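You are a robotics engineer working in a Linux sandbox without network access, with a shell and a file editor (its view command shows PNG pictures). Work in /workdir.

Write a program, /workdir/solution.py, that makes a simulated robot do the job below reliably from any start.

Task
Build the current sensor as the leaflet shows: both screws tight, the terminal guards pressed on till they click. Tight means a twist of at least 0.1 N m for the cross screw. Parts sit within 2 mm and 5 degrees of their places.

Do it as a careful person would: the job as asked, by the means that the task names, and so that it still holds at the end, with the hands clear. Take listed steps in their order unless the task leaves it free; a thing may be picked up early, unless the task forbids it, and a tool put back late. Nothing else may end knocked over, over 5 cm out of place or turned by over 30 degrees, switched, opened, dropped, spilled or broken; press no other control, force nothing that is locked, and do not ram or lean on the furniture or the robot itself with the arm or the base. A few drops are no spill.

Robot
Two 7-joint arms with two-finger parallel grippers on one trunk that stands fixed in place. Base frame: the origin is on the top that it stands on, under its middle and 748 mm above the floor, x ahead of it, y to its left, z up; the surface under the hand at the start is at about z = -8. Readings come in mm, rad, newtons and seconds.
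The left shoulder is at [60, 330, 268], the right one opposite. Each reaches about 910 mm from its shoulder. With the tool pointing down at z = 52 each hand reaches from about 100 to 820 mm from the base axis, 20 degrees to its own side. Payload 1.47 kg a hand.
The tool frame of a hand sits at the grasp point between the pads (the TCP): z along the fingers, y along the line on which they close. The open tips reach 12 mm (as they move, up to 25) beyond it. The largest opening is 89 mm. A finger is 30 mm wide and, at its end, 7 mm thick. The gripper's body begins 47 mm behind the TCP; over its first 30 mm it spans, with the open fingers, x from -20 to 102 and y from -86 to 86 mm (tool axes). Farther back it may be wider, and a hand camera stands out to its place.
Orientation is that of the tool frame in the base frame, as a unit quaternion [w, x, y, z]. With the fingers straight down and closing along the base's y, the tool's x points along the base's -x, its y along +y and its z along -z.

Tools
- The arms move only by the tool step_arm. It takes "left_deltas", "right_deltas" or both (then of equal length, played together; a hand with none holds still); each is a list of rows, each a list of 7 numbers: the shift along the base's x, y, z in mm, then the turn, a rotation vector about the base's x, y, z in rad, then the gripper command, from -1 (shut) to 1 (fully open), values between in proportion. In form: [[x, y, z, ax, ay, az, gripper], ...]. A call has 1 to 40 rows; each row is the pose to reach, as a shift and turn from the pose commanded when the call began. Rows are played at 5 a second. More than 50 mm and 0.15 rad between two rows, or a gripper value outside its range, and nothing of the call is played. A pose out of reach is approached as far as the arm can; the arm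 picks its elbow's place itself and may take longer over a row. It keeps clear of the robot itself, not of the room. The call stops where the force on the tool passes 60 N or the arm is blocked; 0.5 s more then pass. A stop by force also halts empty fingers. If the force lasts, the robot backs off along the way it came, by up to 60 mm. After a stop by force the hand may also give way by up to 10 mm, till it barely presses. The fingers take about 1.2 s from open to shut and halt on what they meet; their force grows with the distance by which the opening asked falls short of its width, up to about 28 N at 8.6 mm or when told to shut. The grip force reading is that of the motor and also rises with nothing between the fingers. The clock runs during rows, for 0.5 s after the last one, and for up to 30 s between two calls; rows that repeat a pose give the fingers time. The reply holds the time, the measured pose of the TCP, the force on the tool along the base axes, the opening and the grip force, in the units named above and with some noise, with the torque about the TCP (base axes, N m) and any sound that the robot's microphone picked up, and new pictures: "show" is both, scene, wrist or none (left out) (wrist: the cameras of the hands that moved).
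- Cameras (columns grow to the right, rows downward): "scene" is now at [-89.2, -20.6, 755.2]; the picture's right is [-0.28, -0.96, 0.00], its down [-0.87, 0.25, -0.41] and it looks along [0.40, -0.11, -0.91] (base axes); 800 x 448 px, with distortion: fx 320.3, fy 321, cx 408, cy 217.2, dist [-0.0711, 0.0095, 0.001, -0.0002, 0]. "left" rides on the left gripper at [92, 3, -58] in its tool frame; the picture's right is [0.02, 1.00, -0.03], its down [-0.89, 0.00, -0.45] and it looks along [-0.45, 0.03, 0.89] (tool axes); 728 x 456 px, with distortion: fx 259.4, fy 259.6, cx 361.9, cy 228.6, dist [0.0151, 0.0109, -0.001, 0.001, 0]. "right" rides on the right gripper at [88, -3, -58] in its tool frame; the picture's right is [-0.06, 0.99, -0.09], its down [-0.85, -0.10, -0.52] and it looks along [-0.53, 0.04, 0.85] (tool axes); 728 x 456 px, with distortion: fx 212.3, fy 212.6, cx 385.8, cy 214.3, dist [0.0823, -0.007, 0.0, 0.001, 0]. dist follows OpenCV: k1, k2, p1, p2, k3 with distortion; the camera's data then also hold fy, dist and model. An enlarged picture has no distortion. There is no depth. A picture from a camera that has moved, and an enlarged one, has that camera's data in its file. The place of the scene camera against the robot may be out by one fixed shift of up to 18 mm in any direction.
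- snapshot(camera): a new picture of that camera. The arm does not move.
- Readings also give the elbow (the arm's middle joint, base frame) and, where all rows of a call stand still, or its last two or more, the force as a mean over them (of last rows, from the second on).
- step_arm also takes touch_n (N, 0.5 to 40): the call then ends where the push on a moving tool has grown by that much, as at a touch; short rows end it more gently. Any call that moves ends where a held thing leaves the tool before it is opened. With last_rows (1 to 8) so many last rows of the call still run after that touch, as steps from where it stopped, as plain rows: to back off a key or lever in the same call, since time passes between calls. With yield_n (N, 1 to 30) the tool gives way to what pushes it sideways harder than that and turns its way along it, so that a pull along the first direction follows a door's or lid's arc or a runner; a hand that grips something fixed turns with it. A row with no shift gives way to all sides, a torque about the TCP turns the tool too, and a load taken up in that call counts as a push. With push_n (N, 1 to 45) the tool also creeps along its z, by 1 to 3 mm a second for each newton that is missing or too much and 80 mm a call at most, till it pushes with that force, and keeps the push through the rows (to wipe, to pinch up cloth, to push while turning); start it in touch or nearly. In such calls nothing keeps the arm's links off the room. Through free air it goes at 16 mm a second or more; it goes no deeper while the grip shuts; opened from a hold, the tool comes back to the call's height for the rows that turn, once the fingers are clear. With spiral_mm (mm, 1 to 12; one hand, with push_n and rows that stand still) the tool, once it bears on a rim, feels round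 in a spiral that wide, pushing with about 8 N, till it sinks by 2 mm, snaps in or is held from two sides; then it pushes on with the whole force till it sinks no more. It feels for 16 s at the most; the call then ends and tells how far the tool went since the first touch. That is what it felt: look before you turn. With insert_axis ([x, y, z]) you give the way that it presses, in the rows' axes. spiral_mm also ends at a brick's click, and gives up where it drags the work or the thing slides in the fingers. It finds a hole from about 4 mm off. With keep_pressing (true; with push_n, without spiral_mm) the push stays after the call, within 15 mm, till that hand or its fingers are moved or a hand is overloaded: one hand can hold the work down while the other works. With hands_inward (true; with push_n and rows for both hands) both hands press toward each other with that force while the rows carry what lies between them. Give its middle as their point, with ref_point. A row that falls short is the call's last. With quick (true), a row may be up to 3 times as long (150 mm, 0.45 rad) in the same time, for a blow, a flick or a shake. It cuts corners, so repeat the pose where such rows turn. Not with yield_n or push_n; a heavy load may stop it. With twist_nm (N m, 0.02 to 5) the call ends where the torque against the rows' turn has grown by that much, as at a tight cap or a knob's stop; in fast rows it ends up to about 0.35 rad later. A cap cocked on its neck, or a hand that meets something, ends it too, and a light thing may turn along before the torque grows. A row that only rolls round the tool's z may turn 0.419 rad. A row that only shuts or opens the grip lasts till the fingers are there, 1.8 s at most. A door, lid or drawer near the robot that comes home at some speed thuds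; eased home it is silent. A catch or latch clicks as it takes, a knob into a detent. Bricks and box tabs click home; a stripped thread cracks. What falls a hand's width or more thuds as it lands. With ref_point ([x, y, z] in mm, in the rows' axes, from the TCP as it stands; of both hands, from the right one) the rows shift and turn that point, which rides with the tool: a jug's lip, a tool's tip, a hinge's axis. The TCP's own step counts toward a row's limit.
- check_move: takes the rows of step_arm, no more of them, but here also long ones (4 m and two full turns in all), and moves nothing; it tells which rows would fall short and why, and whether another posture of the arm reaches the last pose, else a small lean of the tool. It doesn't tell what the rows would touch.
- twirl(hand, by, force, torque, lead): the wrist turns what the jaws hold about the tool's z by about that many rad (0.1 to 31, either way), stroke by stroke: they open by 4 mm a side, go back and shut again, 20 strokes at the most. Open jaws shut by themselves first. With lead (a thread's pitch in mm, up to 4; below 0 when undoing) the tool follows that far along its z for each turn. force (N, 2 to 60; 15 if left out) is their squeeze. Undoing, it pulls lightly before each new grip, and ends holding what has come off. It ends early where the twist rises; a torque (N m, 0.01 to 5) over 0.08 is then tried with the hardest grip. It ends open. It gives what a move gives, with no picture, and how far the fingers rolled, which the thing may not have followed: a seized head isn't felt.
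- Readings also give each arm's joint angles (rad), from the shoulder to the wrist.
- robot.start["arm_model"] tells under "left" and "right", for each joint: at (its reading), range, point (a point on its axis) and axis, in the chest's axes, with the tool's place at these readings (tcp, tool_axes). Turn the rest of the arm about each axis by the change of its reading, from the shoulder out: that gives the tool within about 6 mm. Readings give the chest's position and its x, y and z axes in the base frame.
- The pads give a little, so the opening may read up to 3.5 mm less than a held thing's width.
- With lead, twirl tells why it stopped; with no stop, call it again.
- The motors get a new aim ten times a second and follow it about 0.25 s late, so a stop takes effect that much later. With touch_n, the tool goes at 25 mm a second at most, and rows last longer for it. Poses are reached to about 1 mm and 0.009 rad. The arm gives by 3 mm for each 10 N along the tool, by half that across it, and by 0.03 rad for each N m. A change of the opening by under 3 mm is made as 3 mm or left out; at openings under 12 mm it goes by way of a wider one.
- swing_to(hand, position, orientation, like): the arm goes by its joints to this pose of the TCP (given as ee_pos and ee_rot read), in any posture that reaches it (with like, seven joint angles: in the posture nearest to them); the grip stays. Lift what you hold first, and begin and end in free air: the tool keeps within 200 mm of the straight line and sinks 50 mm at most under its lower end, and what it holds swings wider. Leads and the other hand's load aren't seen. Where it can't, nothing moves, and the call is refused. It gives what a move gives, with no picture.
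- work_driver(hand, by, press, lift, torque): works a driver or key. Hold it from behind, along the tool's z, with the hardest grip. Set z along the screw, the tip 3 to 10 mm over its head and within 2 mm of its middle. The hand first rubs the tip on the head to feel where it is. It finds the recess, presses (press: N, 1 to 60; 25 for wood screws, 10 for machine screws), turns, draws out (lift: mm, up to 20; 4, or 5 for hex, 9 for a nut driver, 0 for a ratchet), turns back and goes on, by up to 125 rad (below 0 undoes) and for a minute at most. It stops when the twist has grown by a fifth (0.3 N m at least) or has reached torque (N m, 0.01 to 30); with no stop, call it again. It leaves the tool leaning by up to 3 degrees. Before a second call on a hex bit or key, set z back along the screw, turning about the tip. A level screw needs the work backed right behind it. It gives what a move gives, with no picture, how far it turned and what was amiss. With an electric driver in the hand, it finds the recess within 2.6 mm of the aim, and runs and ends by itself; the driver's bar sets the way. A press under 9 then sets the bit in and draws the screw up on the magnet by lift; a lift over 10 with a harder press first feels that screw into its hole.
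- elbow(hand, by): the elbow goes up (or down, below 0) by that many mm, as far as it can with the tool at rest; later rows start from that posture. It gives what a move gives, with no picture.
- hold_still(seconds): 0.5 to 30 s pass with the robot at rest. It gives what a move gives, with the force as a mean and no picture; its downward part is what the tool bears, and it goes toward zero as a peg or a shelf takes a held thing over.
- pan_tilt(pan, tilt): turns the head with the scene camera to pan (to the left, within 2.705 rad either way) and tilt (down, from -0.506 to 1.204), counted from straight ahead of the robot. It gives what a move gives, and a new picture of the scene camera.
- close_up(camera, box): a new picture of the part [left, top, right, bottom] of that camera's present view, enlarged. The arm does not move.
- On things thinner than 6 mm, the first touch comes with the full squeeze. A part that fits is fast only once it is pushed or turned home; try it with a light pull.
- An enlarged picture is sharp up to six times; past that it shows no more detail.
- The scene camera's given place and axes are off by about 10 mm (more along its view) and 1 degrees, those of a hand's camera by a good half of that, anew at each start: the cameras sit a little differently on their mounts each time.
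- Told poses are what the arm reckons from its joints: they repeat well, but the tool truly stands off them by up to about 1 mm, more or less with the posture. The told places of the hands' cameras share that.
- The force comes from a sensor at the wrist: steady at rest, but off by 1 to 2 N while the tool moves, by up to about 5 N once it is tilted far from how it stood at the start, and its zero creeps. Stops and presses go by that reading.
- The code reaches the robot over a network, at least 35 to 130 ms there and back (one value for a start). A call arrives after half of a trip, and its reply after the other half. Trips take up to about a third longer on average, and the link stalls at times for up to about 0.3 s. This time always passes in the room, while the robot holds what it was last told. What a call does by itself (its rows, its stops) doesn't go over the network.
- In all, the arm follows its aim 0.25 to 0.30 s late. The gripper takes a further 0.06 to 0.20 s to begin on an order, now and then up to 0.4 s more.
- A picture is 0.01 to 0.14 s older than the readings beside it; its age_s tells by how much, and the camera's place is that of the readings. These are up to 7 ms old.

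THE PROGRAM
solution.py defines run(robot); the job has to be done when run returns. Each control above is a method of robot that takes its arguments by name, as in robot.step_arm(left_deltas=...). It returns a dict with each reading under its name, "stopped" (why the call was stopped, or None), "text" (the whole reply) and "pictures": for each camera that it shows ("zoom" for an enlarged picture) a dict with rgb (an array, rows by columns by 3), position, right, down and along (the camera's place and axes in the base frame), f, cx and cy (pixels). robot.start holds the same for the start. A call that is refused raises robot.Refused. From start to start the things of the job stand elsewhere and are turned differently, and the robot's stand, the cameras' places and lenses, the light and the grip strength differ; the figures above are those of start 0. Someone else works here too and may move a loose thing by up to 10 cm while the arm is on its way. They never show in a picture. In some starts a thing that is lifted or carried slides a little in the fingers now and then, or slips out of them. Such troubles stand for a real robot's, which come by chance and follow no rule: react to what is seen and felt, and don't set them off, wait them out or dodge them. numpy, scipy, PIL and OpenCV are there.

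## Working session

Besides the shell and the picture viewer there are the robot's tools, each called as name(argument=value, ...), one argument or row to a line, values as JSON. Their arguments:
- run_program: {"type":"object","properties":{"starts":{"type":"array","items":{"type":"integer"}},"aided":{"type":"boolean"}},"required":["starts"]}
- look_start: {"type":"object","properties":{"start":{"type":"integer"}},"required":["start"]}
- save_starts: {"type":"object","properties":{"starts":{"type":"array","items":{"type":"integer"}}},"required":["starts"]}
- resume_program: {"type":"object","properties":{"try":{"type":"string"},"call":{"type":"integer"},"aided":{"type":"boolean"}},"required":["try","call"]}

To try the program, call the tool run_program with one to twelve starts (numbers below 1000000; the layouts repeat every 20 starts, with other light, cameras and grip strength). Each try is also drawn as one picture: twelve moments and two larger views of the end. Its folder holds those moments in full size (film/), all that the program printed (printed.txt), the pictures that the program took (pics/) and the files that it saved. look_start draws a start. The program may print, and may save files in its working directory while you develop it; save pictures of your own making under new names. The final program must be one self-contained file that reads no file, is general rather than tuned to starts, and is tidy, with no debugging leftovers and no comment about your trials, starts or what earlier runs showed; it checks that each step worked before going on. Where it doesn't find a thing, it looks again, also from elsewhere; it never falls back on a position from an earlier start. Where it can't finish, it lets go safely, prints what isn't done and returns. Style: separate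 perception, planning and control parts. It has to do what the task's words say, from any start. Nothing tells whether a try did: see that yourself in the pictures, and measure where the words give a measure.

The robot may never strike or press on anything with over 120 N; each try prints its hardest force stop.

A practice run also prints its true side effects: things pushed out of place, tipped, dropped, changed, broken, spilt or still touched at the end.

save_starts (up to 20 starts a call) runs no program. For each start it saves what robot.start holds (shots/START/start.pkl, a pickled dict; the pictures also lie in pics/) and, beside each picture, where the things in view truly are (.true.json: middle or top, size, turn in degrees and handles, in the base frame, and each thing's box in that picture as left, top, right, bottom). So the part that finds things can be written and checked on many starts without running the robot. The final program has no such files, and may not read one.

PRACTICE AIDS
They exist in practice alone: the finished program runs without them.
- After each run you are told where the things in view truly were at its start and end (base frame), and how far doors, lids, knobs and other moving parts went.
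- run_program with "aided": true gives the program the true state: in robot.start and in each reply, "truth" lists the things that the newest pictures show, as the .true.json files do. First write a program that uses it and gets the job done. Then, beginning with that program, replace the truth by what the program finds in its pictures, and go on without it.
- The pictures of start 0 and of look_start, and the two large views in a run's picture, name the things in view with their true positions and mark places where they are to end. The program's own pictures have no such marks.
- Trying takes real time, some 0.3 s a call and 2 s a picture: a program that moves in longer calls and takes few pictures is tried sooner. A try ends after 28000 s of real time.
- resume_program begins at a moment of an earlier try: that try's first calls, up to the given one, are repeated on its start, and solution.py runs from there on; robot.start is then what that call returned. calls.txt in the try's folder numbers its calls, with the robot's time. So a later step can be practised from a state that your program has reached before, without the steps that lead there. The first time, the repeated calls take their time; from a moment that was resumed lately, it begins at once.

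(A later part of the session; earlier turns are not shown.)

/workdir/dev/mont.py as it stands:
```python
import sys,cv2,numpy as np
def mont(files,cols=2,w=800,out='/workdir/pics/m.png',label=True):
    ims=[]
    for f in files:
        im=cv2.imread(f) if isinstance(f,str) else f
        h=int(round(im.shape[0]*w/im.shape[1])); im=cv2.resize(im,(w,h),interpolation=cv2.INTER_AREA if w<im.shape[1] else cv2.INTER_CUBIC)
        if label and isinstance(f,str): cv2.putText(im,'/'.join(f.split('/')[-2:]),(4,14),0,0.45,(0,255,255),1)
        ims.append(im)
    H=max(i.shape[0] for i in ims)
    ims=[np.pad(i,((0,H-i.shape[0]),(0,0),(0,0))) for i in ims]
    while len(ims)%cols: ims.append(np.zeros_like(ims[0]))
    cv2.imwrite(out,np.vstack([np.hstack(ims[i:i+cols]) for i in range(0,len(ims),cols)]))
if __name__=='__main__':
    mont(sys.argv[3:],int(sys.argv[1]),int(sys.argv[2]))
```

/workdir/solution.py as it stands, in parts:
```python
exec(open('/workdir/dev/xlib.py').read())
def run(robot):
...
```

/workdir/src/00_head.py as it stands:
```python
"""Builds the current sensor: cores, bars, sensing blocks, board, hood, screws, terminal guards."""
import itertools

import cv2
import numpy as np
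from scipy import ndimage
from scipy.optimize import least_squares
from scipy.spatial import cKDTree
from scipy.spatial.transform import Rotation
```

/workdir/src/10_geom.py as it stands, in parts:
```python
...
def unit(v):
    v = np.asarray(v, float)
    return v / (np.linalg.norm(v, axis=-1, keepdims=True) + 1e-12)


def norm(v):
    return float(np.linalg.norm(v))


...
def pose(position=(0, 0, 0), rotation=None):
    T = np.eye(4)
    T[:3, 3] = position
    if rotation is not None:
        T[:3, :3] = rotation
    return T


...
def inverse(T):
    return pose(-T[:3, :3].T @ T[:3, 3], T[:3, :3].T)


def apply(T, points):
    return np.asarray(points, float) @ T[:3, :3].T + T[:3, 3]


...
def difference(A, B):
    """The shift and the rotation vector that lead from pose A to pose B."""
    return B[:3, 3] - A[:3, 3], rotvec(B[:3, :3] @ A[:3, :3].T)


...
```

```bash
cd /workdir; head -42 runs/004_start14/printed.txt; ls runs/004_start14/ | tr '\n' ' '; python3 dev/mont.py 2 728 runs/004_start14/x00[0-5]*
```

```text
swing right [ 300. -520.  280.] err [-0.1 -0.1  0.1] [ 0. -0. -0.] None 4.3 [ 0.24 -0.81 -0.67  2.4  -0.47  1.45  0.33]
t: 4.3
left_ee_pos: [410.6, 212.7, 294.4]
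left_ee_rot: [0.0, 0.001, 1.0, 0.0]
left_ft_force: [0.0, 0.0, -0.1]
left_moment: [0.0, 0.0, 0.0]
left_finger_gap: 88.7
left_finger_force: 0.0
left_joint angles: [0.974, -0.442, -0.539, 2.21, -0.229, 1.323, -2.608]
left_elbow: [34.9, 415.0, 552.0]
right_ee_pos: [299.9, -520.1, 280.1]
right_ee_rot: [-0.001, 0.966, -0.259, 0.001]
right_ft_force: [0.0, -0.2, 0.1]
right_moment: [0.02, -0.01, -0.01]
right_finger_gap: 88.7
right_finger_force: 0.1
right_joint angles: [0.243, -0.81, -0.665, 2.4, -0.466, 1.447, 0.333]
right_elbow: [-111.0, -406.1, 500.2]
chest position: [-0.0, -0.1, 268.1]
chest axes: [[1.0, 0.0, 0.0], [0.0, 1.0, 0.0], [0.0, 0.0, 1.0]]
head pan, tilt: [0.017, 1.108]
swing left [350. 250. 250.] err [ 0.1 -0.2 -0.3] [-0. -0.  0.] None 7.8 [-0.66 -0.85  0.71  2.49  0.52  1.39 -0.24]
swing left [323.11 -16.01 114.27] err [-0.51  0.11 -0.17] [-0.  0.  0.] None 9.9 [-0.39 -0.53  1.52  2.62  1.65  0.32 -1.16]
swing left [350.94 -70.48 119.78] err [0.76 0.18 0.02] [ 0.  0. -0.] None 12.7 [ 0.83  0.25  0.12  2.05 -0.07  0.89 -0.5 ]
swing left [332.69 -67.58 119.78] err [-0.09 -0.02  0.12] [-0. -0.  0.] None 14.4 [ 0.33  0.24  0.68  2.13 -0.26  0.84 -1.18]
swing left [323.52 -54.94 119.78] err [-0.12  0.04  0.52] [ 0.  0. -0.] None 16.3 [ 0.59  0.13  0.4   2.23 -0.13  0.77 -1.99]
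swing left [339.06 -27.52 119.78] err [ 0.04 -0.28  0.22] [-0. -0. -0.] None 21.5 [-0.84 -0.81  1.58  2.22  0.98  1.12  1.85]
swing left [350.   -36.15 121.31] err [ 0.1  -0.55 -0.61] [-0. -0. -0.] None 23.8 [ 0.32  0.17  0.61  2.19 -0.19  0.82  1.93]
swing left [348.86 -44.29 122.06] err [ 0.04 -0.11  0.54] [-0. -0. -0.] None 25.6 [ 0.76  0.12  0.19  2.25 -0.2   0.72  1.16]
swing left [343.32 -88.56 114.27] err [ 0.38 -0.14  0.43] [0. 0. 0.] None 27.9 [ 1.69  0.88 -0.89  1.42  0.31  1.59  2.42]
swing left [182.09 100.07 104.27] err [-0.39  0.53 -0.07] [-0. -0.  0.] None 33.8 [ 1.43 -0.56  0.07  3.01  2.31 -0.23 -1.97]
swing left [221.25  23.2  100.73] err [0.45 0.2  0.37] [0. 0. 0.] None 37.4 [ 1.01  0.03  0.07  2.37 -0.    1.05 -0.01]
swing left [156.2   37.75 100.73] err [-0.5  -0.35  0.27] [ 0. -0. -0.] None 39.4 [ 1.59 -0.26 -0.17  2.7  -0.46  0.85 -0.92]
swing left [226.13  56.75 107.5 ] err [ 0.07  0.25 -0.  ] [ 0. -0.  0.] None 41.8 [ 0.4  -0.27  0.59  2.63  0.29  0.87  0.41]
swing left [195.6  195.15 100.27] err [0.4  0.55 0.13] [-0.  0. -0.] None 45.1 [ 1.08 -0.15  0.66  2.88  2.45 -0.72 -0.61]
swing left [279.98 213.09  96.73] err [-0.68  0.31 -0.33] [-0.   -0.    0.01] None 48.2 [-0.51 -0.5   0.89  2.73  0.58  1.12  0.11]
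swing left [249.09 154.02  96.73] err [ 0.11 -0.32 -0.33] [-0.   -0.   -0.01] None 50.0 [ 0.22 -0.36  0.67  2.72  0.07  0.97 -0.59]
swing left [263.59 187.61 103.5 ] err [ 0.21  0.49 -0.3 ] [-0.01  0.    0.  ] None 51.4 [ 0.01 -0.56  0.62  2.84  0.4   0.96 -0.24]
swing left [340.74 292.41  95.27] err [-0.44  0.09 -0.37] [ 0. -0.  0.] None 54.3 [ 0.61 -0.46 -0.88  2.85  0.3   0.73 -2.  ]
swing left [341.96 222.63  98.5 ] err [ 0.34  0.07 -0.1 ] [0. 0. 0.] None 56.3 [ 0.39 -0.3   0.04  2.75 -0.16  0.76 -1.  ]
swing left [358.84 257.43 100.78] err [-0.04  0.17 -0.28] [-0.  0.  0.] None 58.3 [-0.47 -0.39  0.74  2.73  0.38  0.8  -0.06]
swing left [300. 520. 280.] err [0.2 0.  0.4] [ 0. -0. -0.] None 60.8 [ 0.25 -0.81 -0.67  2.4  -0.47  1.45  0.33]
calls.txt film film.png pics printed.txt shots.pkl solution.py x000_base.png x001_base.png x002_base.png x003_base.png x004_base.png x005_base.png x006_base.png x007_base.png x008_core.png x009_core.png x010_core.png x011_core.png x012_block.png x013_block.png x014_block.png x015_block.png x016_bar.png x017_bar.png x018_bar.png x019_parked.png x020_board.png x021_board.png x022_board.png x023_board.png x024_hood.png x025_hood.png x026_hood.png x027_hood.png x028_guard.png x029_guard.png x030_screw.png x031_screw.png x032_screw.png x033_screw.png x034_white.png x035_white.png x036_white.png x037_driver.png x038_driver.png x039_driver.png 
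```

View /workdir/pics/m.png

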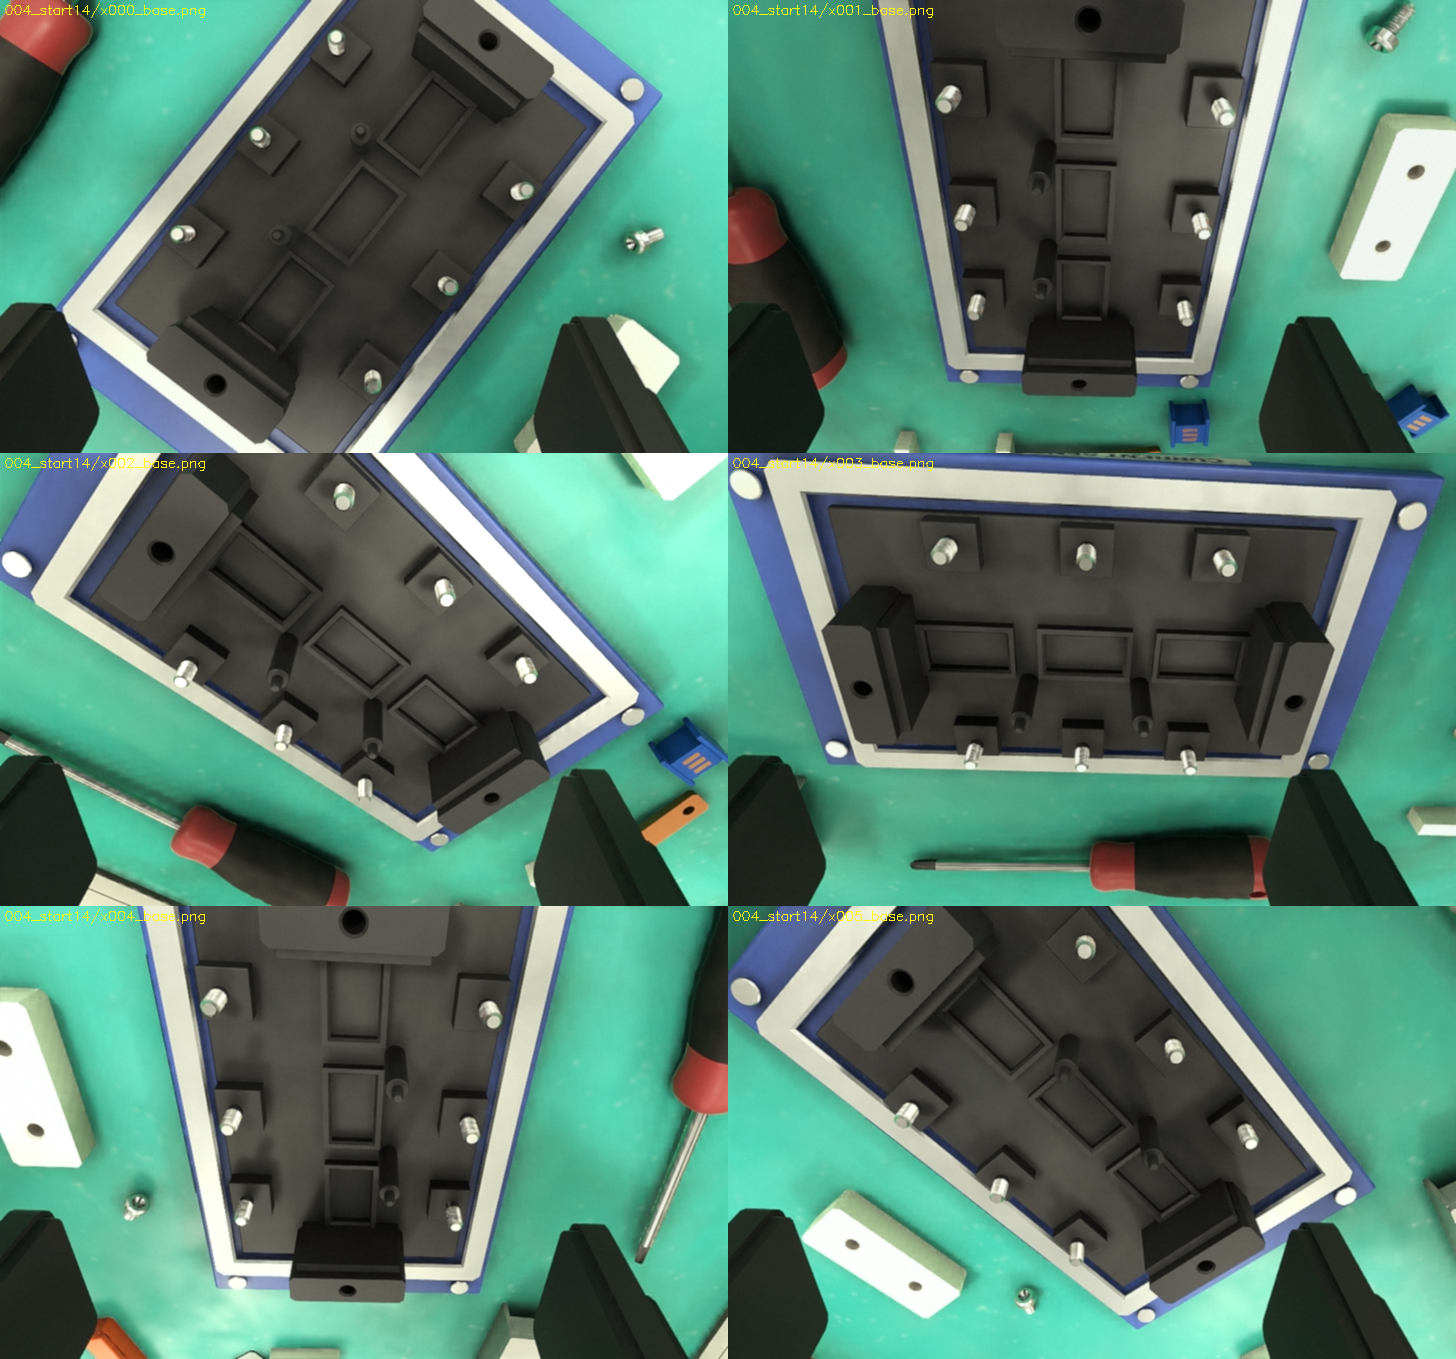

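```bash
cd /workdir; python3 dev/mont.py 3 560 runs/004_start14/x00[89]* runs/004_start14/x01[0-9]*; cp pics/m.png pics/m1.png;  python3 dev/mont.py 3 560 runs/004_start14/x02[0-9]* runs/004_start14/x03[0124578]*
```

```text
(no output)
```

View /workdir/pics/m1.png

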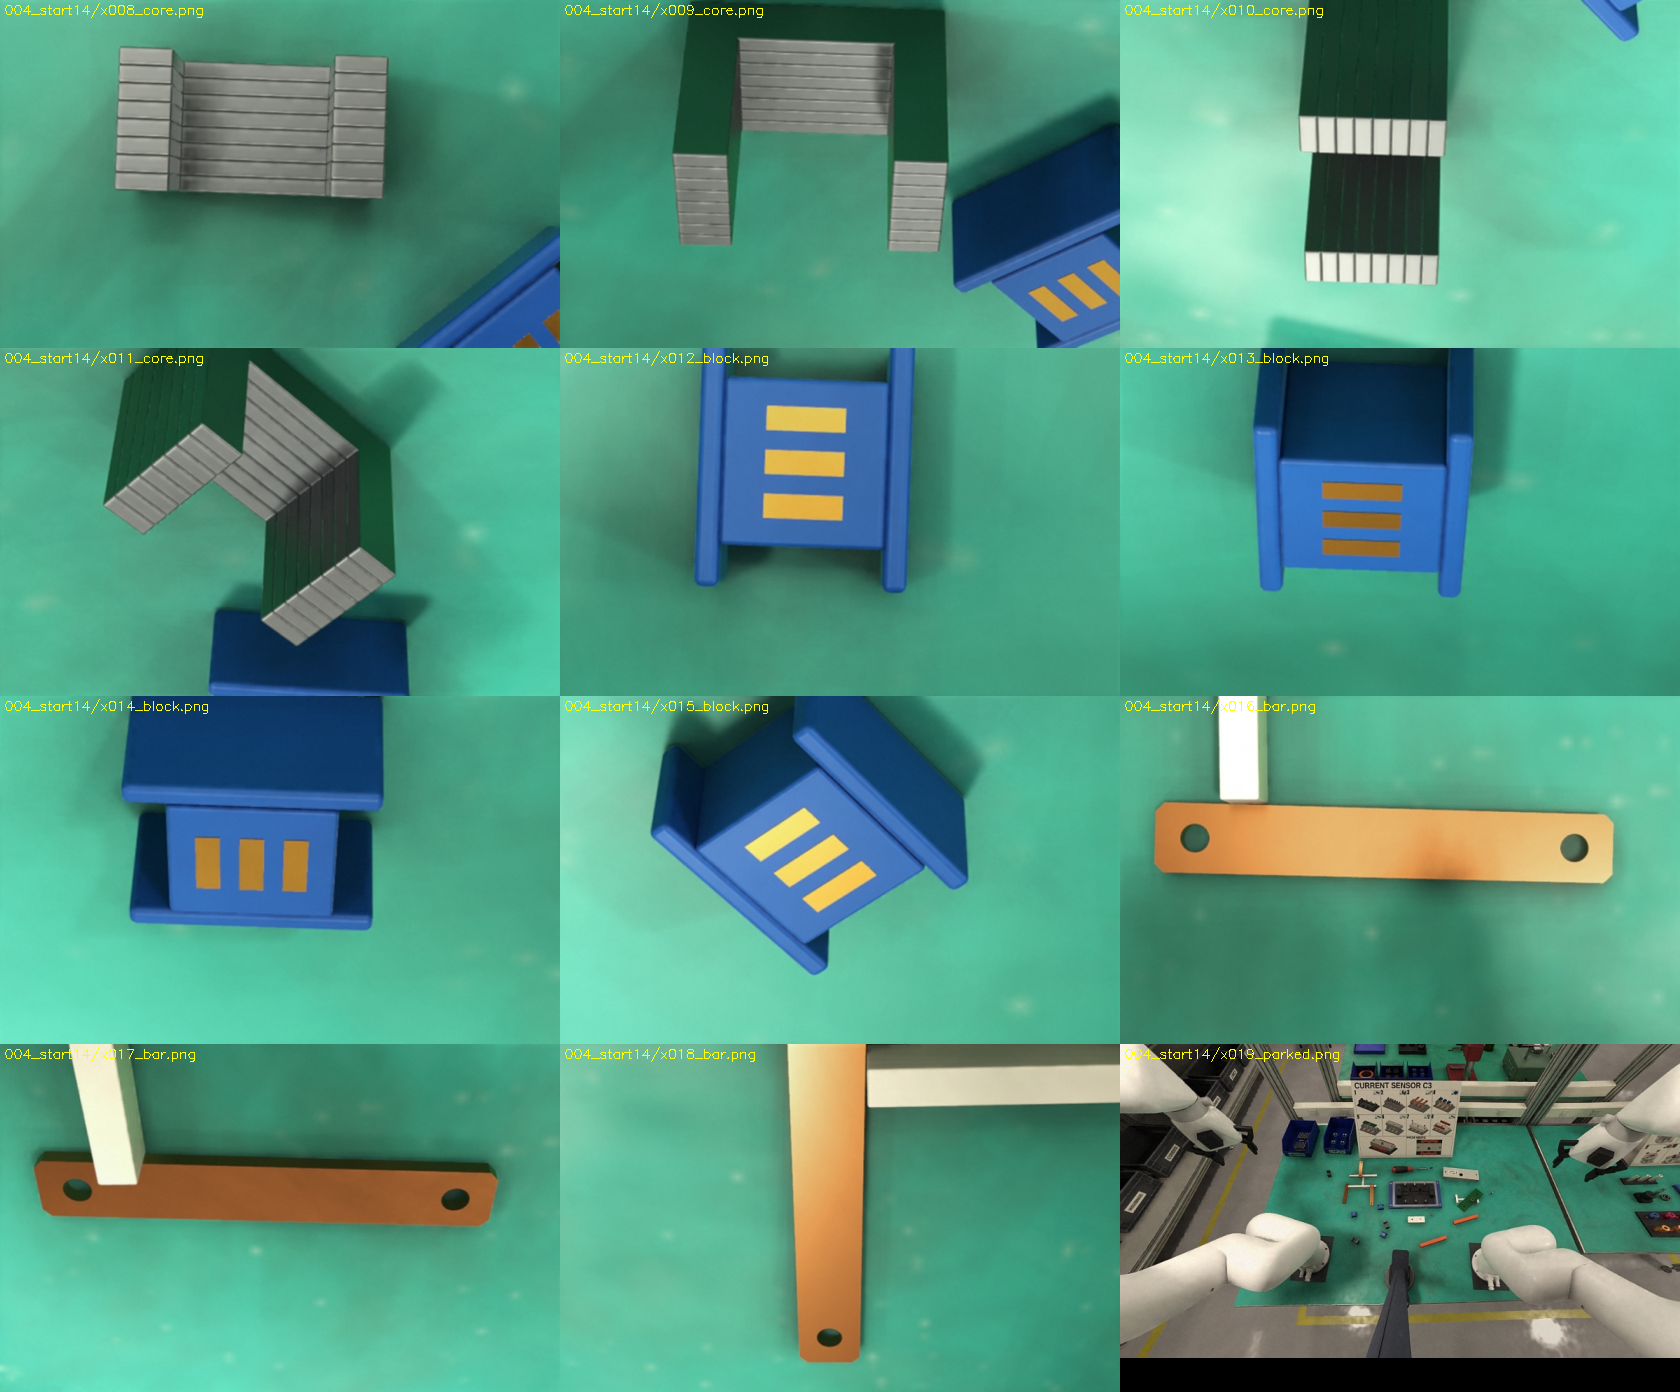

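View /workdir/pics/m.png

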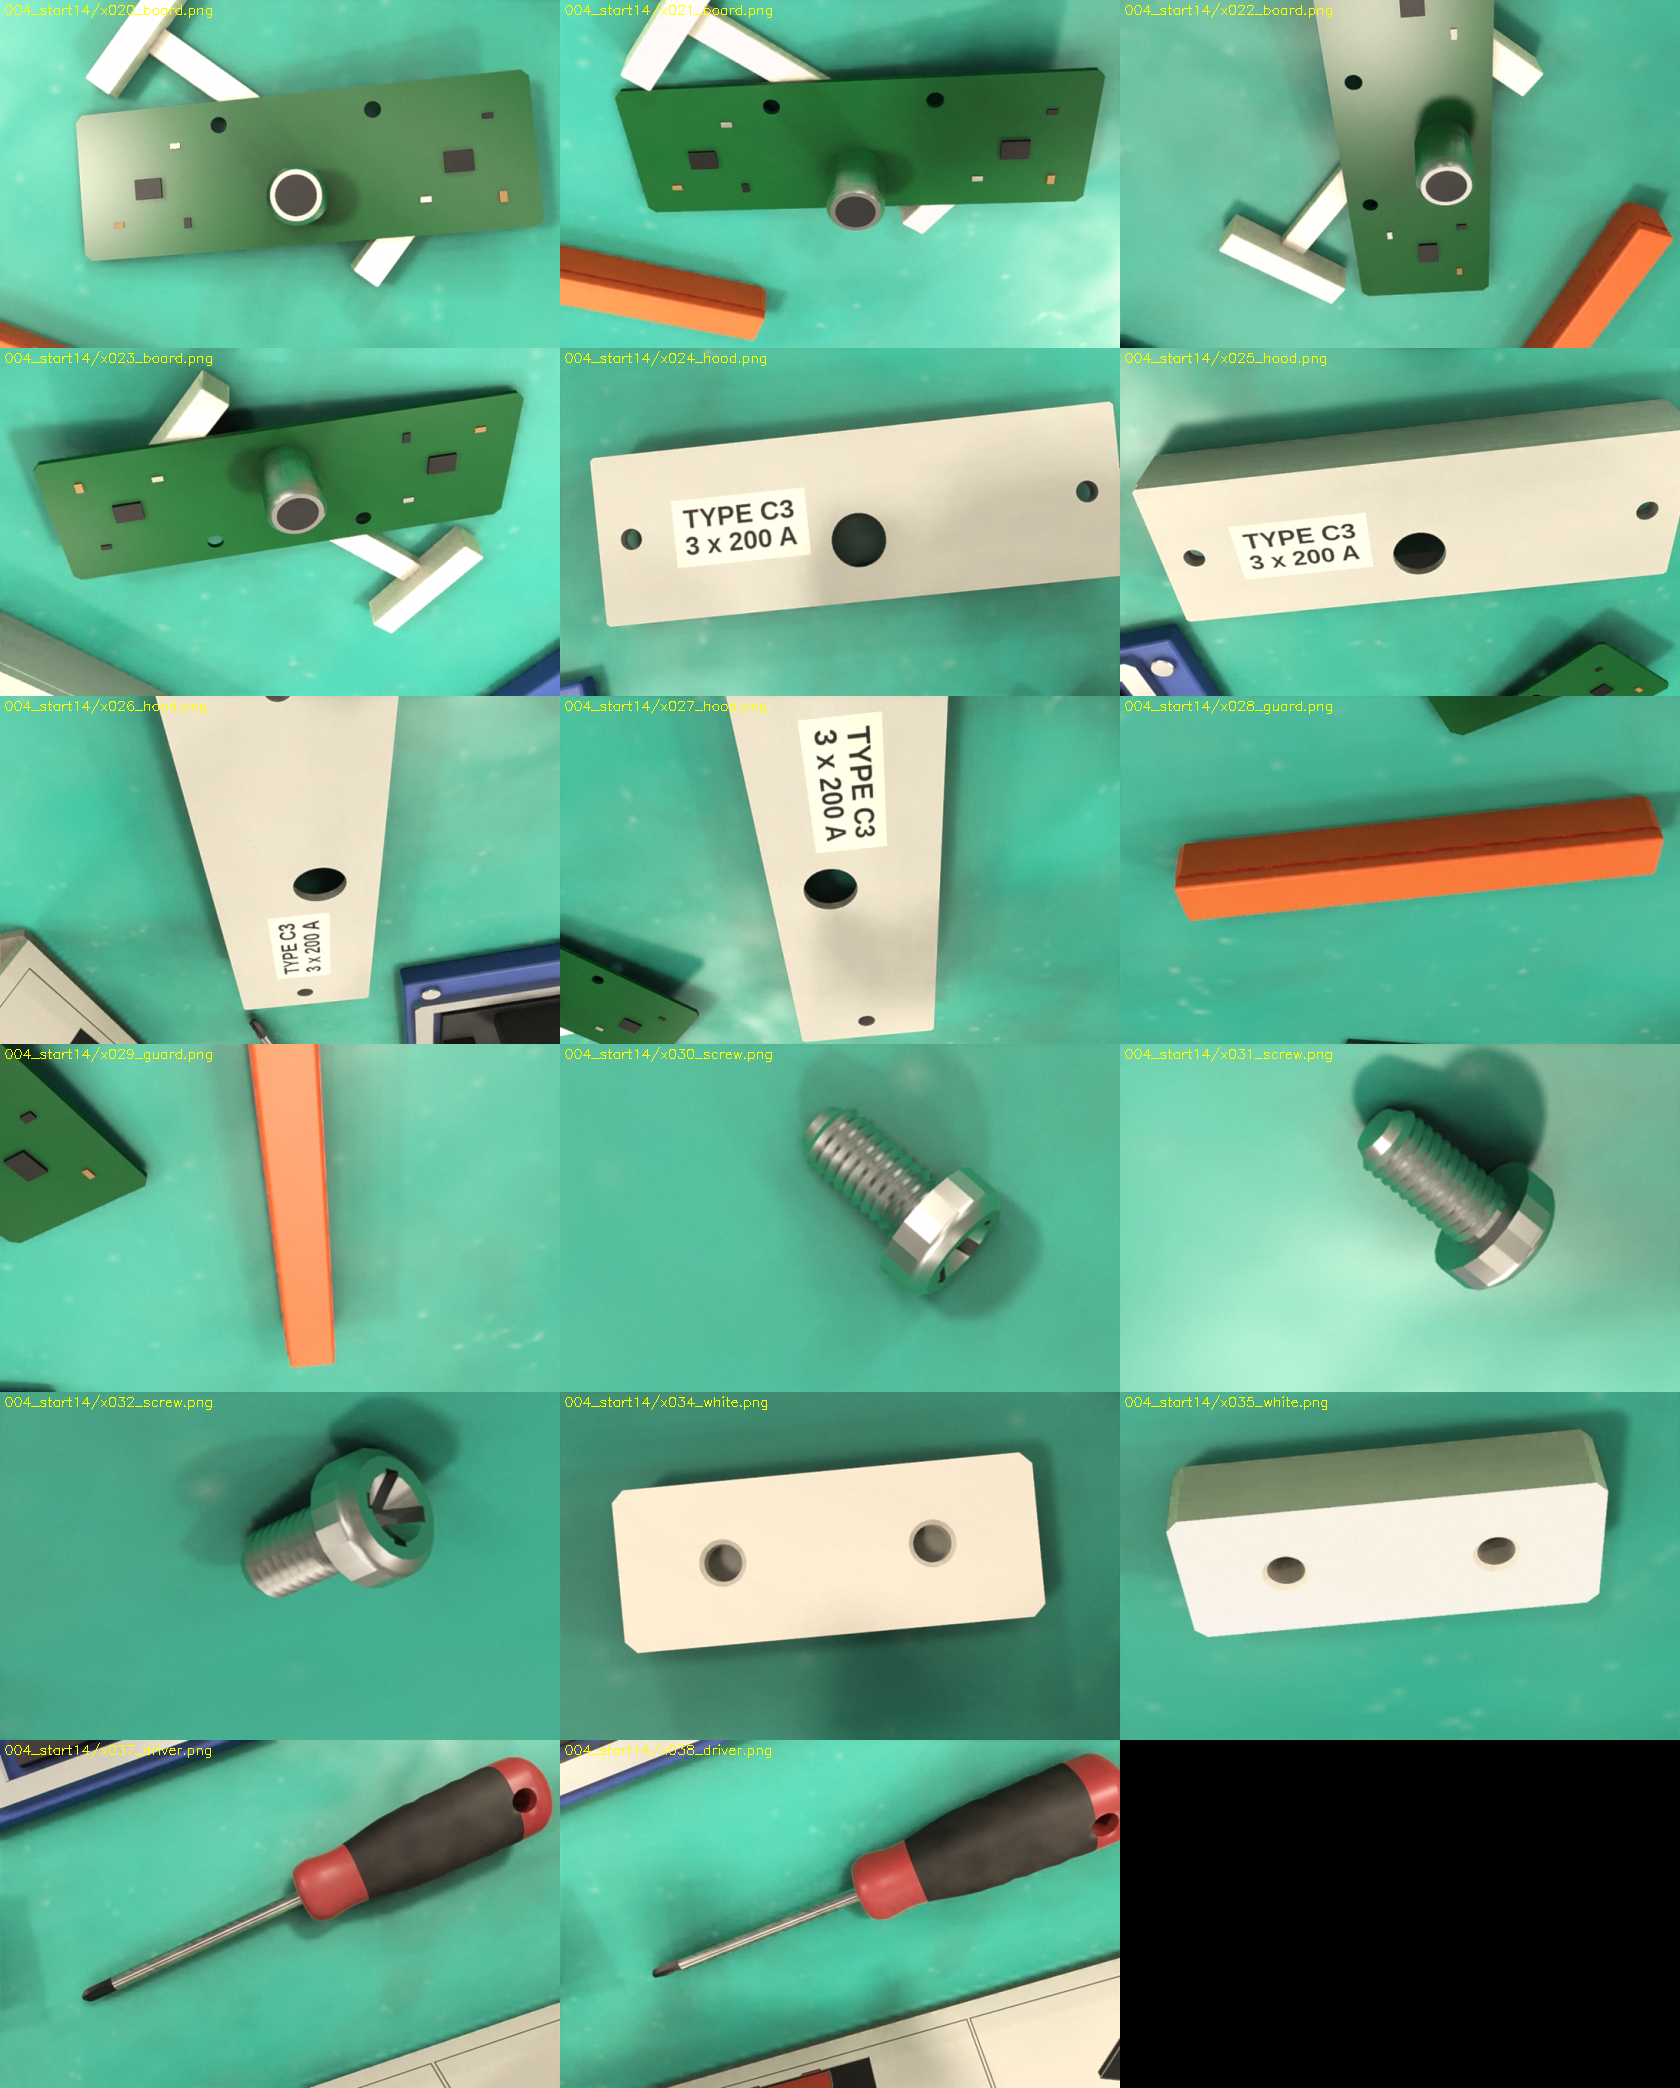

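```bash
cd /workdir
cat > src/20_picture.py <<'EOF'
# ----------------------------------------------------------------------------------------------
# Perception: pictures and the fit of edge models to them
# ----------------------------------------------------------------------------------------------

class Picture:
    """A picture with its lens and the pose of its camera."""

    DIRECTIONS = 8

    def __init__(self, data, camera, name):
        self.rgb = data["rgb"]
        self.camera = camera
        self.name = name
        self.focal = np.array([data["f"], data.get("fy", data["f"])], float)
        self.centre = np.array([data["cx"], data["cy"]], float)
        self.dist = np.array(data.get("dist", np.zeros(5)), float)
        self.size = np.array(self.rgb.shape[1::-1])
        self.screens = []
        self._cache = {}

    @property
    def eye(self):
        return self.camera[:3, 3]

    def pixels(self, local):
        """Pixels of points given in the camera's frame; points out of sight land far outside."""
        depth = local[..., 2:]
        p = local[..., :2] / np.maximum(depth, 1e-3)
        if self.dist.any():
            k1, k2, p1, p2, k3 = self.dist
            x, y = p[..., :1], p[..., 1:]
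            r2 = np.minimum(x * x + y * y, 5.0)
            p = p * (1 + r2 * (k1 + r2 * (k2 + r2 * k3))) + (r2 < 5) * np.concatenate(
                [2 * p1 * x * y + p2 * (r2 + 2 * x * x), p1 * (r2 + 2 * y * y) + 2 * p2 * x * y], -1)
        return np.where(depth > 1, np.clip(p * self.focal + self.centre, -1e4, 1e4), -1e4)

    def project(self, points):
        return self.pixels(apply(inverse(self.camera), points))

    def contains(self, pixels, margin=0):
        return ((pixels >= margin) & (pixels <= self.size - 1 - margin)).all(-1)

    def rays(self, pixels):
        p = (np.asarray(pixels, float) - self.centre) / self.focal
        if self.dist.any():
            p = cv2.undistortPoints(p.reshape(-1, 1, 2), np.eye(3), self.dist).reshape(p.shape)
        return unit(np.concatenate([p, np.ones_like(p[..., :1])], -1)) @ self.camera[:3, :3].T

    def at_height(self, pixels, z):
        rays = self.rays(pixels)
        return self.eye + rays * (z - self.eye[2]) / np.minimum(rays[..., 2:], -1e-3)

    def density(self, point):
        """Pixels for each mm at that point."""
        return self.focal[0] / max(apply(inverse(self.camera), point)[2], 20.0)

    def colours(self, points, image=None):
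        return lookup(self.rgb if image is None else image, self.project(points))

    def tones(self, blur):
        """The picture on a scale on which edges between dark faces count, too."""
        key = ("tones", blur)
        if key not in self._cache:
            smooth = cv2.GaussianBlur(self.rgb.astype(np.float32), (0, 0), blur)
            self._cache[key] = smooth
        return self._cache[key]

    def edge_maps(self, spread):
        """For each direction of a normal, how clearly an edge runs within spread pixels (0 to 1)."""
        key = ("edges", spread)
        if key not in self._cache:
            tones = self.tones(1.0)
            level = np.sqrt(tones.mean(2) + 20) / 12
            gx, gy = (cv2.Sobel(tones, cv2.CV_32F, *d, scale=1 / 8) for d in ((1, 0), (0, 1)))
            xx, yy, xy = (gx * gx).sum(2), (gy * gy).sum(2), (gx * gy).sum(2)
            power = (xx + yy) / level ** 2
            strength = power / (power + 25 + 6 * np.median(power[::4, ::4]))
            angle = np.arctan2(2 * xy, xx - yy)
            disc = cv2.getStructuringElement(cv2.MORPH_ELLIPSE, (spread // 2 * 2 + 1,) * 2)
            maps = []
            for k in range(self.DIRECTIONS):
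                match = np.maximum(np.cos(angle - np.float32(2 * np.pi * k / self.DIRECTIONS)), 0) ** 3
                maps.append(cv2.GaussianBlur(cv2.dilate(strength * match, disc), (0, 0), 0.3 + spread / 2))
            self._cache[key] = np.stack(maps)
        return self._cache[key]


def lookup(image, pixels):
    """The image's values at these pixels, interpolated."""
    flat = np.asarray(pixels, np.float32).reshape(-1, 2)
    padded = np.zeros((len(flat) // 1024 + 1, 1024, 2), np.float32)
    padded.reshape(-1, 2)[:len(flat)] = flat
    values = cv2.remap(image, padded, None, cv2.INTER_LINEAR, borderMode=cv2.BORDER_REPLICATE)
    return values.reshape(-1, *image.shape[2:])[:len(flat)].reshape(*np.shape(pixels)[:-1], *image.shape[2:])


def unscreened(picture, points, screens=()):
    """Which points the camera sees past the hands and past the screens, given as (shape, pose)."""
    seen = picture.contains(picture.project(points), 3)
    for shape, T in [*picture.screens, *screens]:
        back = inverse(T)
        seen[seen] = ~shape.hides(apply(back, points[seen]), apply(back, picture.eye), shape.fringe)
    return seen


def visible_edges(picture, shape, T, screens=()):
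    """The edge samples of a shape at pose T that the picture shows: their places and pixel normals."""
    eye = apply(inverse(T), picture.eye)
    points, tangents = shape.edges(eye)
    seen = ~shape.hides(points, eye, -0.06)
    seen[seen] = unscreened(picture, apply(T, points[seen]), screens)
    seen &= np.abs((unit(points - eye) * tangents).sum(1)) < 0.96
    points, tangents = points[seen], tangents[seen]
    along = unit(picture.project(apply(T, points + 0.1 * tangents)) - picture.project(apply(T, points)))
    return points, along @ np.array([[0.0, 1.0], [-1.0, 0.0]])


def edge_candidates(picture, pixels, normals, reach, count=4):
    """The clearest colour steps along each normal: their offsets in pixels and their clarity (0 to 1)."""
    step = max(reach / 20, 0.5)
    blur = 0.7 if step < 0.8 else 1.0 if step < 1.6 else 2.0
    offsets = np.arange(-np.ceil(reach / step) - 2, np.ceil(reach / step) + 3) * step
    across = np.stack([-normals[:, 1], normals[:, 0]], 1)
    line = pixels[:, None] + offsets[:, None] * normals[:, None]
    profile = np.mean([lookup(picture.tones(blur), line + k * across[:, None]) for k in (-1.5, 0, 1.5)], 0)
    slope = np.linalg.norm(profile[:, 2:] - profile[:, :-2], axis=2) / (2 * step)
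    before, here, after = slope[:, :-2], slope[:, 1:-1], slope[:, 2:]
    contrast = here * np.hypot(blur, 0.8) / np.sqrt(profile[:, 2:-2].mean(2) + 20)
    peaks = np.where((here > before) & (here >= after) & picture.contains(line[:, 2:-2], 1), contrast, 0)
    exact = offsets[2:-2] + step * np.clip(0.5 * (before - after) / np.minimum(before - 2 * here + after, -1e-6), -1, 1)
    best = np.argsort(-peaks, 1)[:, :count]
    peaks = np.take_along_axis(peaks, best, 1)
    clarity = peaks ** 2 / (peaks ** 2 + 0.4 ** 2) * np.sqrt(peaks / (peaks[:, :1] + 1e-9))
    return np.take_along_axis(exact, best, 1), np.where(peaks > 0.12, clarity, 0)


class Sighting:
    """The edge samples of one shape in one picture, each with the colour steps found near it."""

    def __init__(self, picture, shape, T, reach, screens=()):
        self.picture = picture
        self.points, self.normals = visible_edges(picture, shape, T, screens)
        self.density = picture.density(apply(T, self.points.mean(0) if len(self.points) else np.zeros(3)))
        self.pixels = picture.project(apply(T, self.points))
        self.offsets, self.clarity = edge_candidates(picture, self.pixels, self.normals,
                                                     max(reach * self.density, 2.5))

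    def moved(self, local):
        """How far the samples lie from where they were, along their normals, in pixels."""
        return ((self.picture.pixels(local) - self.pixels) * self.normals).sum(1)

    def match(self, moved, tolerance):
        """For each sample the way to the likeliest colour step in pixels, and the trust in it."""
        gaps = self.offsets - moved[:, None]
        trust = self.clarity * np.exp(-0.5 * (gaps / max(tolerance * self.density, 0.8)) ** 2)
        best = trust.argmax(1)[:, None]
        return np.take_along_axis(gaps, best, 1)[:, 0], np.take_along_axis(trust, best, 1)[:, 0]


def settle(sightings, model, x, sigma, tolerance):
    """Gauss-Newton steps on x (prior: 0, give or take sigma); model(x) gives each sighting's camera points."""
    moved = [s.moved(p) for s, p in zip(sightings, model(x))]
    free = np.flatnonzero(sigma > 0)
    columns = []
    for i in free:
        nudge = np.eye(len(x))[i] * sigma[i] * 1e-3
        columns.append(np.concatenate([s.moved(p) - m for s, p, m in zip(sightings, model(x + nudge), moved)]) * 1e3)
    J = np.stack(columns, 1)
    cuts = np.cumsum([len(m) for m in moved])[:-1]
    start, change = x[free] / sigma[free], np.zeros(len(free))
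    for width in tolerance * np.array([1.6, 1.3, 1.0, 1.0]):
        gaps, weights = [], []
        for s, m, d in zip(sightings, moved, np.split(J @ change, cuts)):
            gap, trust = s.match(m + d, width)
            gaps.append(gap)
            weights.append(trust / (1 + (max(width, 0.2) * s.density) ** 2))
        weighted = J.T * np.concatenate(weights)
        information = weighted @ J + np.eye(len(free))
        change += np.linalg.solve(information, weighted @ np.concatenate(gaps) - start - change)
    x, doubt = x.copy(), np.zeros(len(x))
    x[free] += change * sigma[free]
    doubt[free] = np.sqrt(np.diag(np.linalg.inv(information))) * sigma[free]
    return x, doubt


def nudged(T, x):
    """Pose T shifted by x[:3] and turned by x[3:6], in its own axes."""
    return T @ pose(x[:3], rot(x[3:6]))


class Fit:
    """A pose found in pictures, with the share of the model's edges that they confirm."""

    def __init__(self, T, support, doubt):
        self.pose, self.support, self.doubt = T, support, doubt


def fit_pose(pictures, shape, prior, sigma, reach=2.0, screens=(), start=None):
    """Refines a pose; sigma tells how far it may be off the prior along and about its own axes."""
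    sigma = np.asarray(sigma, float)
    x = np.zeros(6) if start is None else np.concatenate(difference(np.eye(4), inverse(prior) @ start))
    while True:
        sightings = [Sighting(p, shape, nudged(prior, x), reach, screens) for p in pictures]

        def model(x):
            return [apply(inverse(s.picture.camera) @ nudged(prior, x), s.points) for s in sightings]

        x, doubt = settle(sightings, model, x, sigma, reach / 3)
        if reach <= 0.6:
            break
        reach = max(reach * 0.55, 0.6)
    trust = np.concatenate([s.match(s.moved(p), 0.25)[1] for s, p in zip(sightings, model(x))])
    return Fit(nudged(prior, x), trust.sum() / max(len(trust), 20), doubt)


def best_shift(picture, shape, T, reach, screens=(), spread=2):
    """Slides the shape's edges over the picture: the best score and the pixel where its origin then lies."""
    points, normals = visible_edges(picture, shape, T, screens)
    origin = picture.project(T[:3, 3])
    if len(points) < 12:
        return 0.0, origin
    thin = len(points) // 250 + 1
    pixels = np.round(picture.project(apply(T, points[::thin]))).astype(int)
    bins = np.round(np.arctan2(normals[::thin, 1], normals[::thin, 0]) / np.pi * Picture.DIRECTIONS).astype(int)
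    n = int(np.ceil(reach * picture.density(T[:3, 3]) / spread))
    steps = np.arange(-n, n + 1) * spread
    columns = np.clip(pixels[:, :1] + steps, 0, picture.size[0] - 1)
    rows = np.clip(pixels[:, 1:] + steps, 0, picture.size[1] - 1)
    maps = picture.edge_maps(spread)
    scores = maps[bins[:, None, None] % Picture.DIRECTIONS, rows[:, :, None], columns[:, None, :]].mean(0)
    row, column = np.unravel_index(scores.argmax(), scores.shape)
    return float(scores.max()), origin + (steps[column], steps[row])
EOF
cat > src/15_shape.py <<'EOF'
# ----------------------------------------------------------------------------------------------
# Models of the things
# ----------------------------------------------------------------------------------------------

class Shape:
    """A rigid thing as convex solids, with samples of the edges that a camera can see on it."""

    def __init__(self, spacing=2.0, fringe=-0.06):
        self.spacing = spacing
        self.fringe = fringe
        self.points, self.tangents = np.zeros((0, 3)), np.zeros((0, 3))
        self.rounds = np.zeros((0, 4))
        self.solids, self.corners = [], []

    def _fractions(self, length, least=1):
        n = max(least, int(length / self.spacing + 0.371))
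        return (np.arange(n) + 0.5) / n

    def _add(self, points, tangents):
        self.points = np.vstack([self.points, points])
        self.tangents = np.vstack([self.tangents, np.broadcast_to(tangents, points.shape)])

    def line(self, a, b):
        a, b = np.array(a, float), np.array(b, float)
        self._add(a + self._fractions(norm(b - a))[:, None] * (b - a), unit(b - a))

    def loop(self, corners):
        for a, b in zip(corners, np.roll(corners, 1, 0)):
            self.line(a, b)

    def circle(self, x, y, z, radius):
        angles = 2 * np.pi * self._fractions(2 * np.pi * radius, 12)
        ring = np.stack([np.cos(angles), np.sin(angles), 0 * angles], 1)
        self._add((x, y, z) + radius * ring, np.cross(EZ, ring))

    def solid(self, corners):
        corners = np.array(corners, float)
        self.solids.append(np.unique(ConvexHull(corners).equations.round(6), axis=0))
        self.corners.append(corners)

    def prism(self, outline, low, high, edges="tbs"):
        """An upright solid; edges names those that show: t(op), b(ottom), s(ides)."""
        bottom, top = lifted(outline, low), lifted(outline, high)
        self.solid([*bottom, *top])
        if "t" in edges:
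            self.loop(top)
        if "b" in edges:
            self.loop(bottom)
        if "s" in edges:
            for a, b in zip(bottom, top):
                self.line(a, b)

    def cylinder(self, x, y, low, high, radius, top_radius=None, edges="ts"):
        top_radius = radius if top_radius is None else top_radius
        self.solid([*lifted(disc(x, y, radius), low), *lifted(disc(x, y, top_radius), high)])
        if "t" in edges:
            self.circle(x, y, high, top_radius)
        if "b" in edges:
            self.circle(x, y, low, radius)
        if "s" in edges:
            a, b = np.array([x, y, low, radius]), np.array([x, y, high, top_radius])
            self.rounds = np.vstack([self.rounds, a + self._fractions(high - low, 2)[:, None] * (b - a)])

    def scaled(self, scale):
        copy = Shape(self.spacing, self.fringe)
        copy.points, copy.tangents, copy.rounds = self.points * scale, self.tangents, self.rounds * scale
        copy.solids = [planes * (1, 1, 1, scale) for planes in self.solids]
        copy.corners = [corners * scale for corners in self.corners]
        return copy

    def bounds(self):
        corners = np.vstack(self.corners)
        return corners.min(0), corners.max(0)

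    def edges(self, eye):
        """Edge samples and their tangents, with the outlines of round parts as seen from eye."""
        centres, radii = self.rounds[:, :3], self.rounds[:, 3:]
        side = radii * unit(np.cross(EZ, eye - centres))
        return (np.vstack([self.points, centres + side, centres - side]),
                np.vstack([self.tangents, np.tile(EZ, (2 * len(centres), 1))]))

    def hides(self, points, eye, grown):
        """Which points lie behind the solids, grown by so many mm, as seen from eye."""
        hidden = np.zeros(len(points), bool)
        for planes in self.solids:
            near = points @ planes[:, :3].T + planes[:, 3] - grown
            far = planes[:, :3] @ eye + planes[:, 3] - grown
            crossing = near / np.where(np.abs(near - far) < 1e-9, 1e-9, near - far)
            enters = np.where(near > 0, np.where(far > 0, 2, crossing), 0).max(1)
            leaves = np.where((far > 0) & (near <= 0), crossing, 1).min(1)
            hidden |= enters < leaves
        return hidden

    def distance(self, points):
        """About how far points lie outside the solids (below 0: inside)."""
        return np.min([(points @ planes[:, :3].T + planes[:, 3]).max(-1) for planes in self.solids], 0)


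def lifted(outline, z):
    return np.array([(x, y, z) for x, y in outline], float)


def disc(x, y, radius):
    return [(x + radius * np.cos(a), y + radius * np.sin(a)) for a in np.arange(12) * np.pi / 6]


def rectangle(half_x, half_y, x=0.0, y=0.0, chamfer=0.0):
    corners = []
    for k, (sx, sy) in enumerate(((1, 1), (-1, 1), (-1, -1), (1, -1))):
        pair = [(x + sx * half_x, y + sy * (half_y - chamfer)), (x + sx * (half_x - chamfer), y + sy * half_y)]
        corners += pair[::-1 if k % 2 else 1] if chamfer else pair[:1]
    return corners
EOF
sed -i 's/from scipy.spatial import cKDTree/from scipy.spatial import ConvexHull, cKDTree/' src/00_head.py
cat > dev/olib.py <<'EOF'
import pickle,os,sys,glob,time
sys.path.insert(0,'/workdir/dev')
for f in sorted(glob.glob('/workdir/src/[0-9]*.py')): exec(compile(open(f).read(),f,'exec'))
from mont import mont
np.set_printoptions(precision=2,suppress=True,linewidth=200)
def campose(p): 
    U,_,V=np.linalg.svd(np.stack([p['right'],p['down'],p['along']],1)); return pose(p['position'],U@V)
def load(run):
    S=pickle.load(open(glob.glob(f'/workdir/runs/{run}*/shots.pkl')[0],'rb')); out=[]
    for p in S:
        q=Picture(p,campose(p),p['cam']); q.d=p; q.told=q.camera.copy(); q.label=p['name']; out.append(q)
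    return out
def ortho(p,T,hx,hy,res=4,grid=10,gamma=1):
    xs=np.arange(-hx*res,hx*res+1)/res; ys=-np.arange(-hy*res,hy*res+1)/res
    G=np.stack([*np.meshgrid(xs,ys),np.zeros((len(ys),len(xs)))],-1)
    im=p.colours(apply(T,G))[:,:,::-1]; im=(255*(im/255.)**gamma).astype(np.uint8).copy()
    if grid:
        o=im.copy()
        for v in range(-int(hx//grid)*grid,int(hx)+1,grid):
            u=int((v+hx)*res); cv2.line(o,(u,0),(u,im.shape[0]),(0,255,255),1)
        for v in range(-int(hy//grid)*grid,int(hy)+1,grid):
            u=int((hy-v)*res); cv2.line(o,(0,u),(im.shape[1],u),(0,255,255),1)
        im=cv2.addWeighted(im,0.75,o,0.25,0)
        for v in range(-int(hx//grid)*grid,int(hx)+1,grid): cv2.putText(im,str(v),(int((v+hx)*res)-8,10),0,0.33,(0,0,255),1)
        for v in range(-int(hy//grid)*grid,int(hy)+1,grid): cv2.putText(im,str(v),(0,int((hy-v)*res)+3),0,0.33,(0,0,255),1)
    return im
def draw(p,items,up=2,gamma=1,screens=()):
    im=cv2.resize((255*(p.rgb[:,:,::-1]/255.)**gamma).astype(np.uint8),None,fx=up,fy=up,interpolation=cv2.INTER_CUBIC)
    for k,(sh,T) in enumerate(items):
        P,_=visible_edges(p,sh,T,screens)
        for u in p.project(apply(T,P)): cv2.circle(im,tuple(np.round(((u+0.5)*up-0.5)*16).astype(int)),20,[(0,0,255),(0,255,255),(255,0,255),(255,255,0)][k%4],-1,cv2.LINE_AA,4)
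    return im
EOF
cat > dev/t1.py <<'EOF'
exec(open('/workdir/dev/olib.py').read())
import json
d=json.load(open('runs/002_start14/pics/008_zoom.json')); d['rgb']=cv2.imread('runs/002_start14/z7.png')[:,:,::-1].copy()
p=Picture(d,campose(d),'scene')
c=p.at_height([[147,96],[619,94],[646,347],[146,351]],17); print(c, c.mean(0))
yaw=np.arctan2(*(c[1]+c[2]-c[0]-c[3])[1::-1]); print(np.degrees(yaw))
cv2.imwrite('pics/m.png',ortho(p,pose(c.mean(0),rot(EZ*yaw)),120,80,5,gamma=0.6))
EOF
python3 dev/t1.py
```

```text
[[ 383.22   48.36   17.  ]
 [ 387.16 -121.38   17.  ]
 [ 285.7  -125.62   17.  ]
 [ 281.08   44.83   17.  ]] [334.29 -38.45  17.  ]
-88.5584087010805
```

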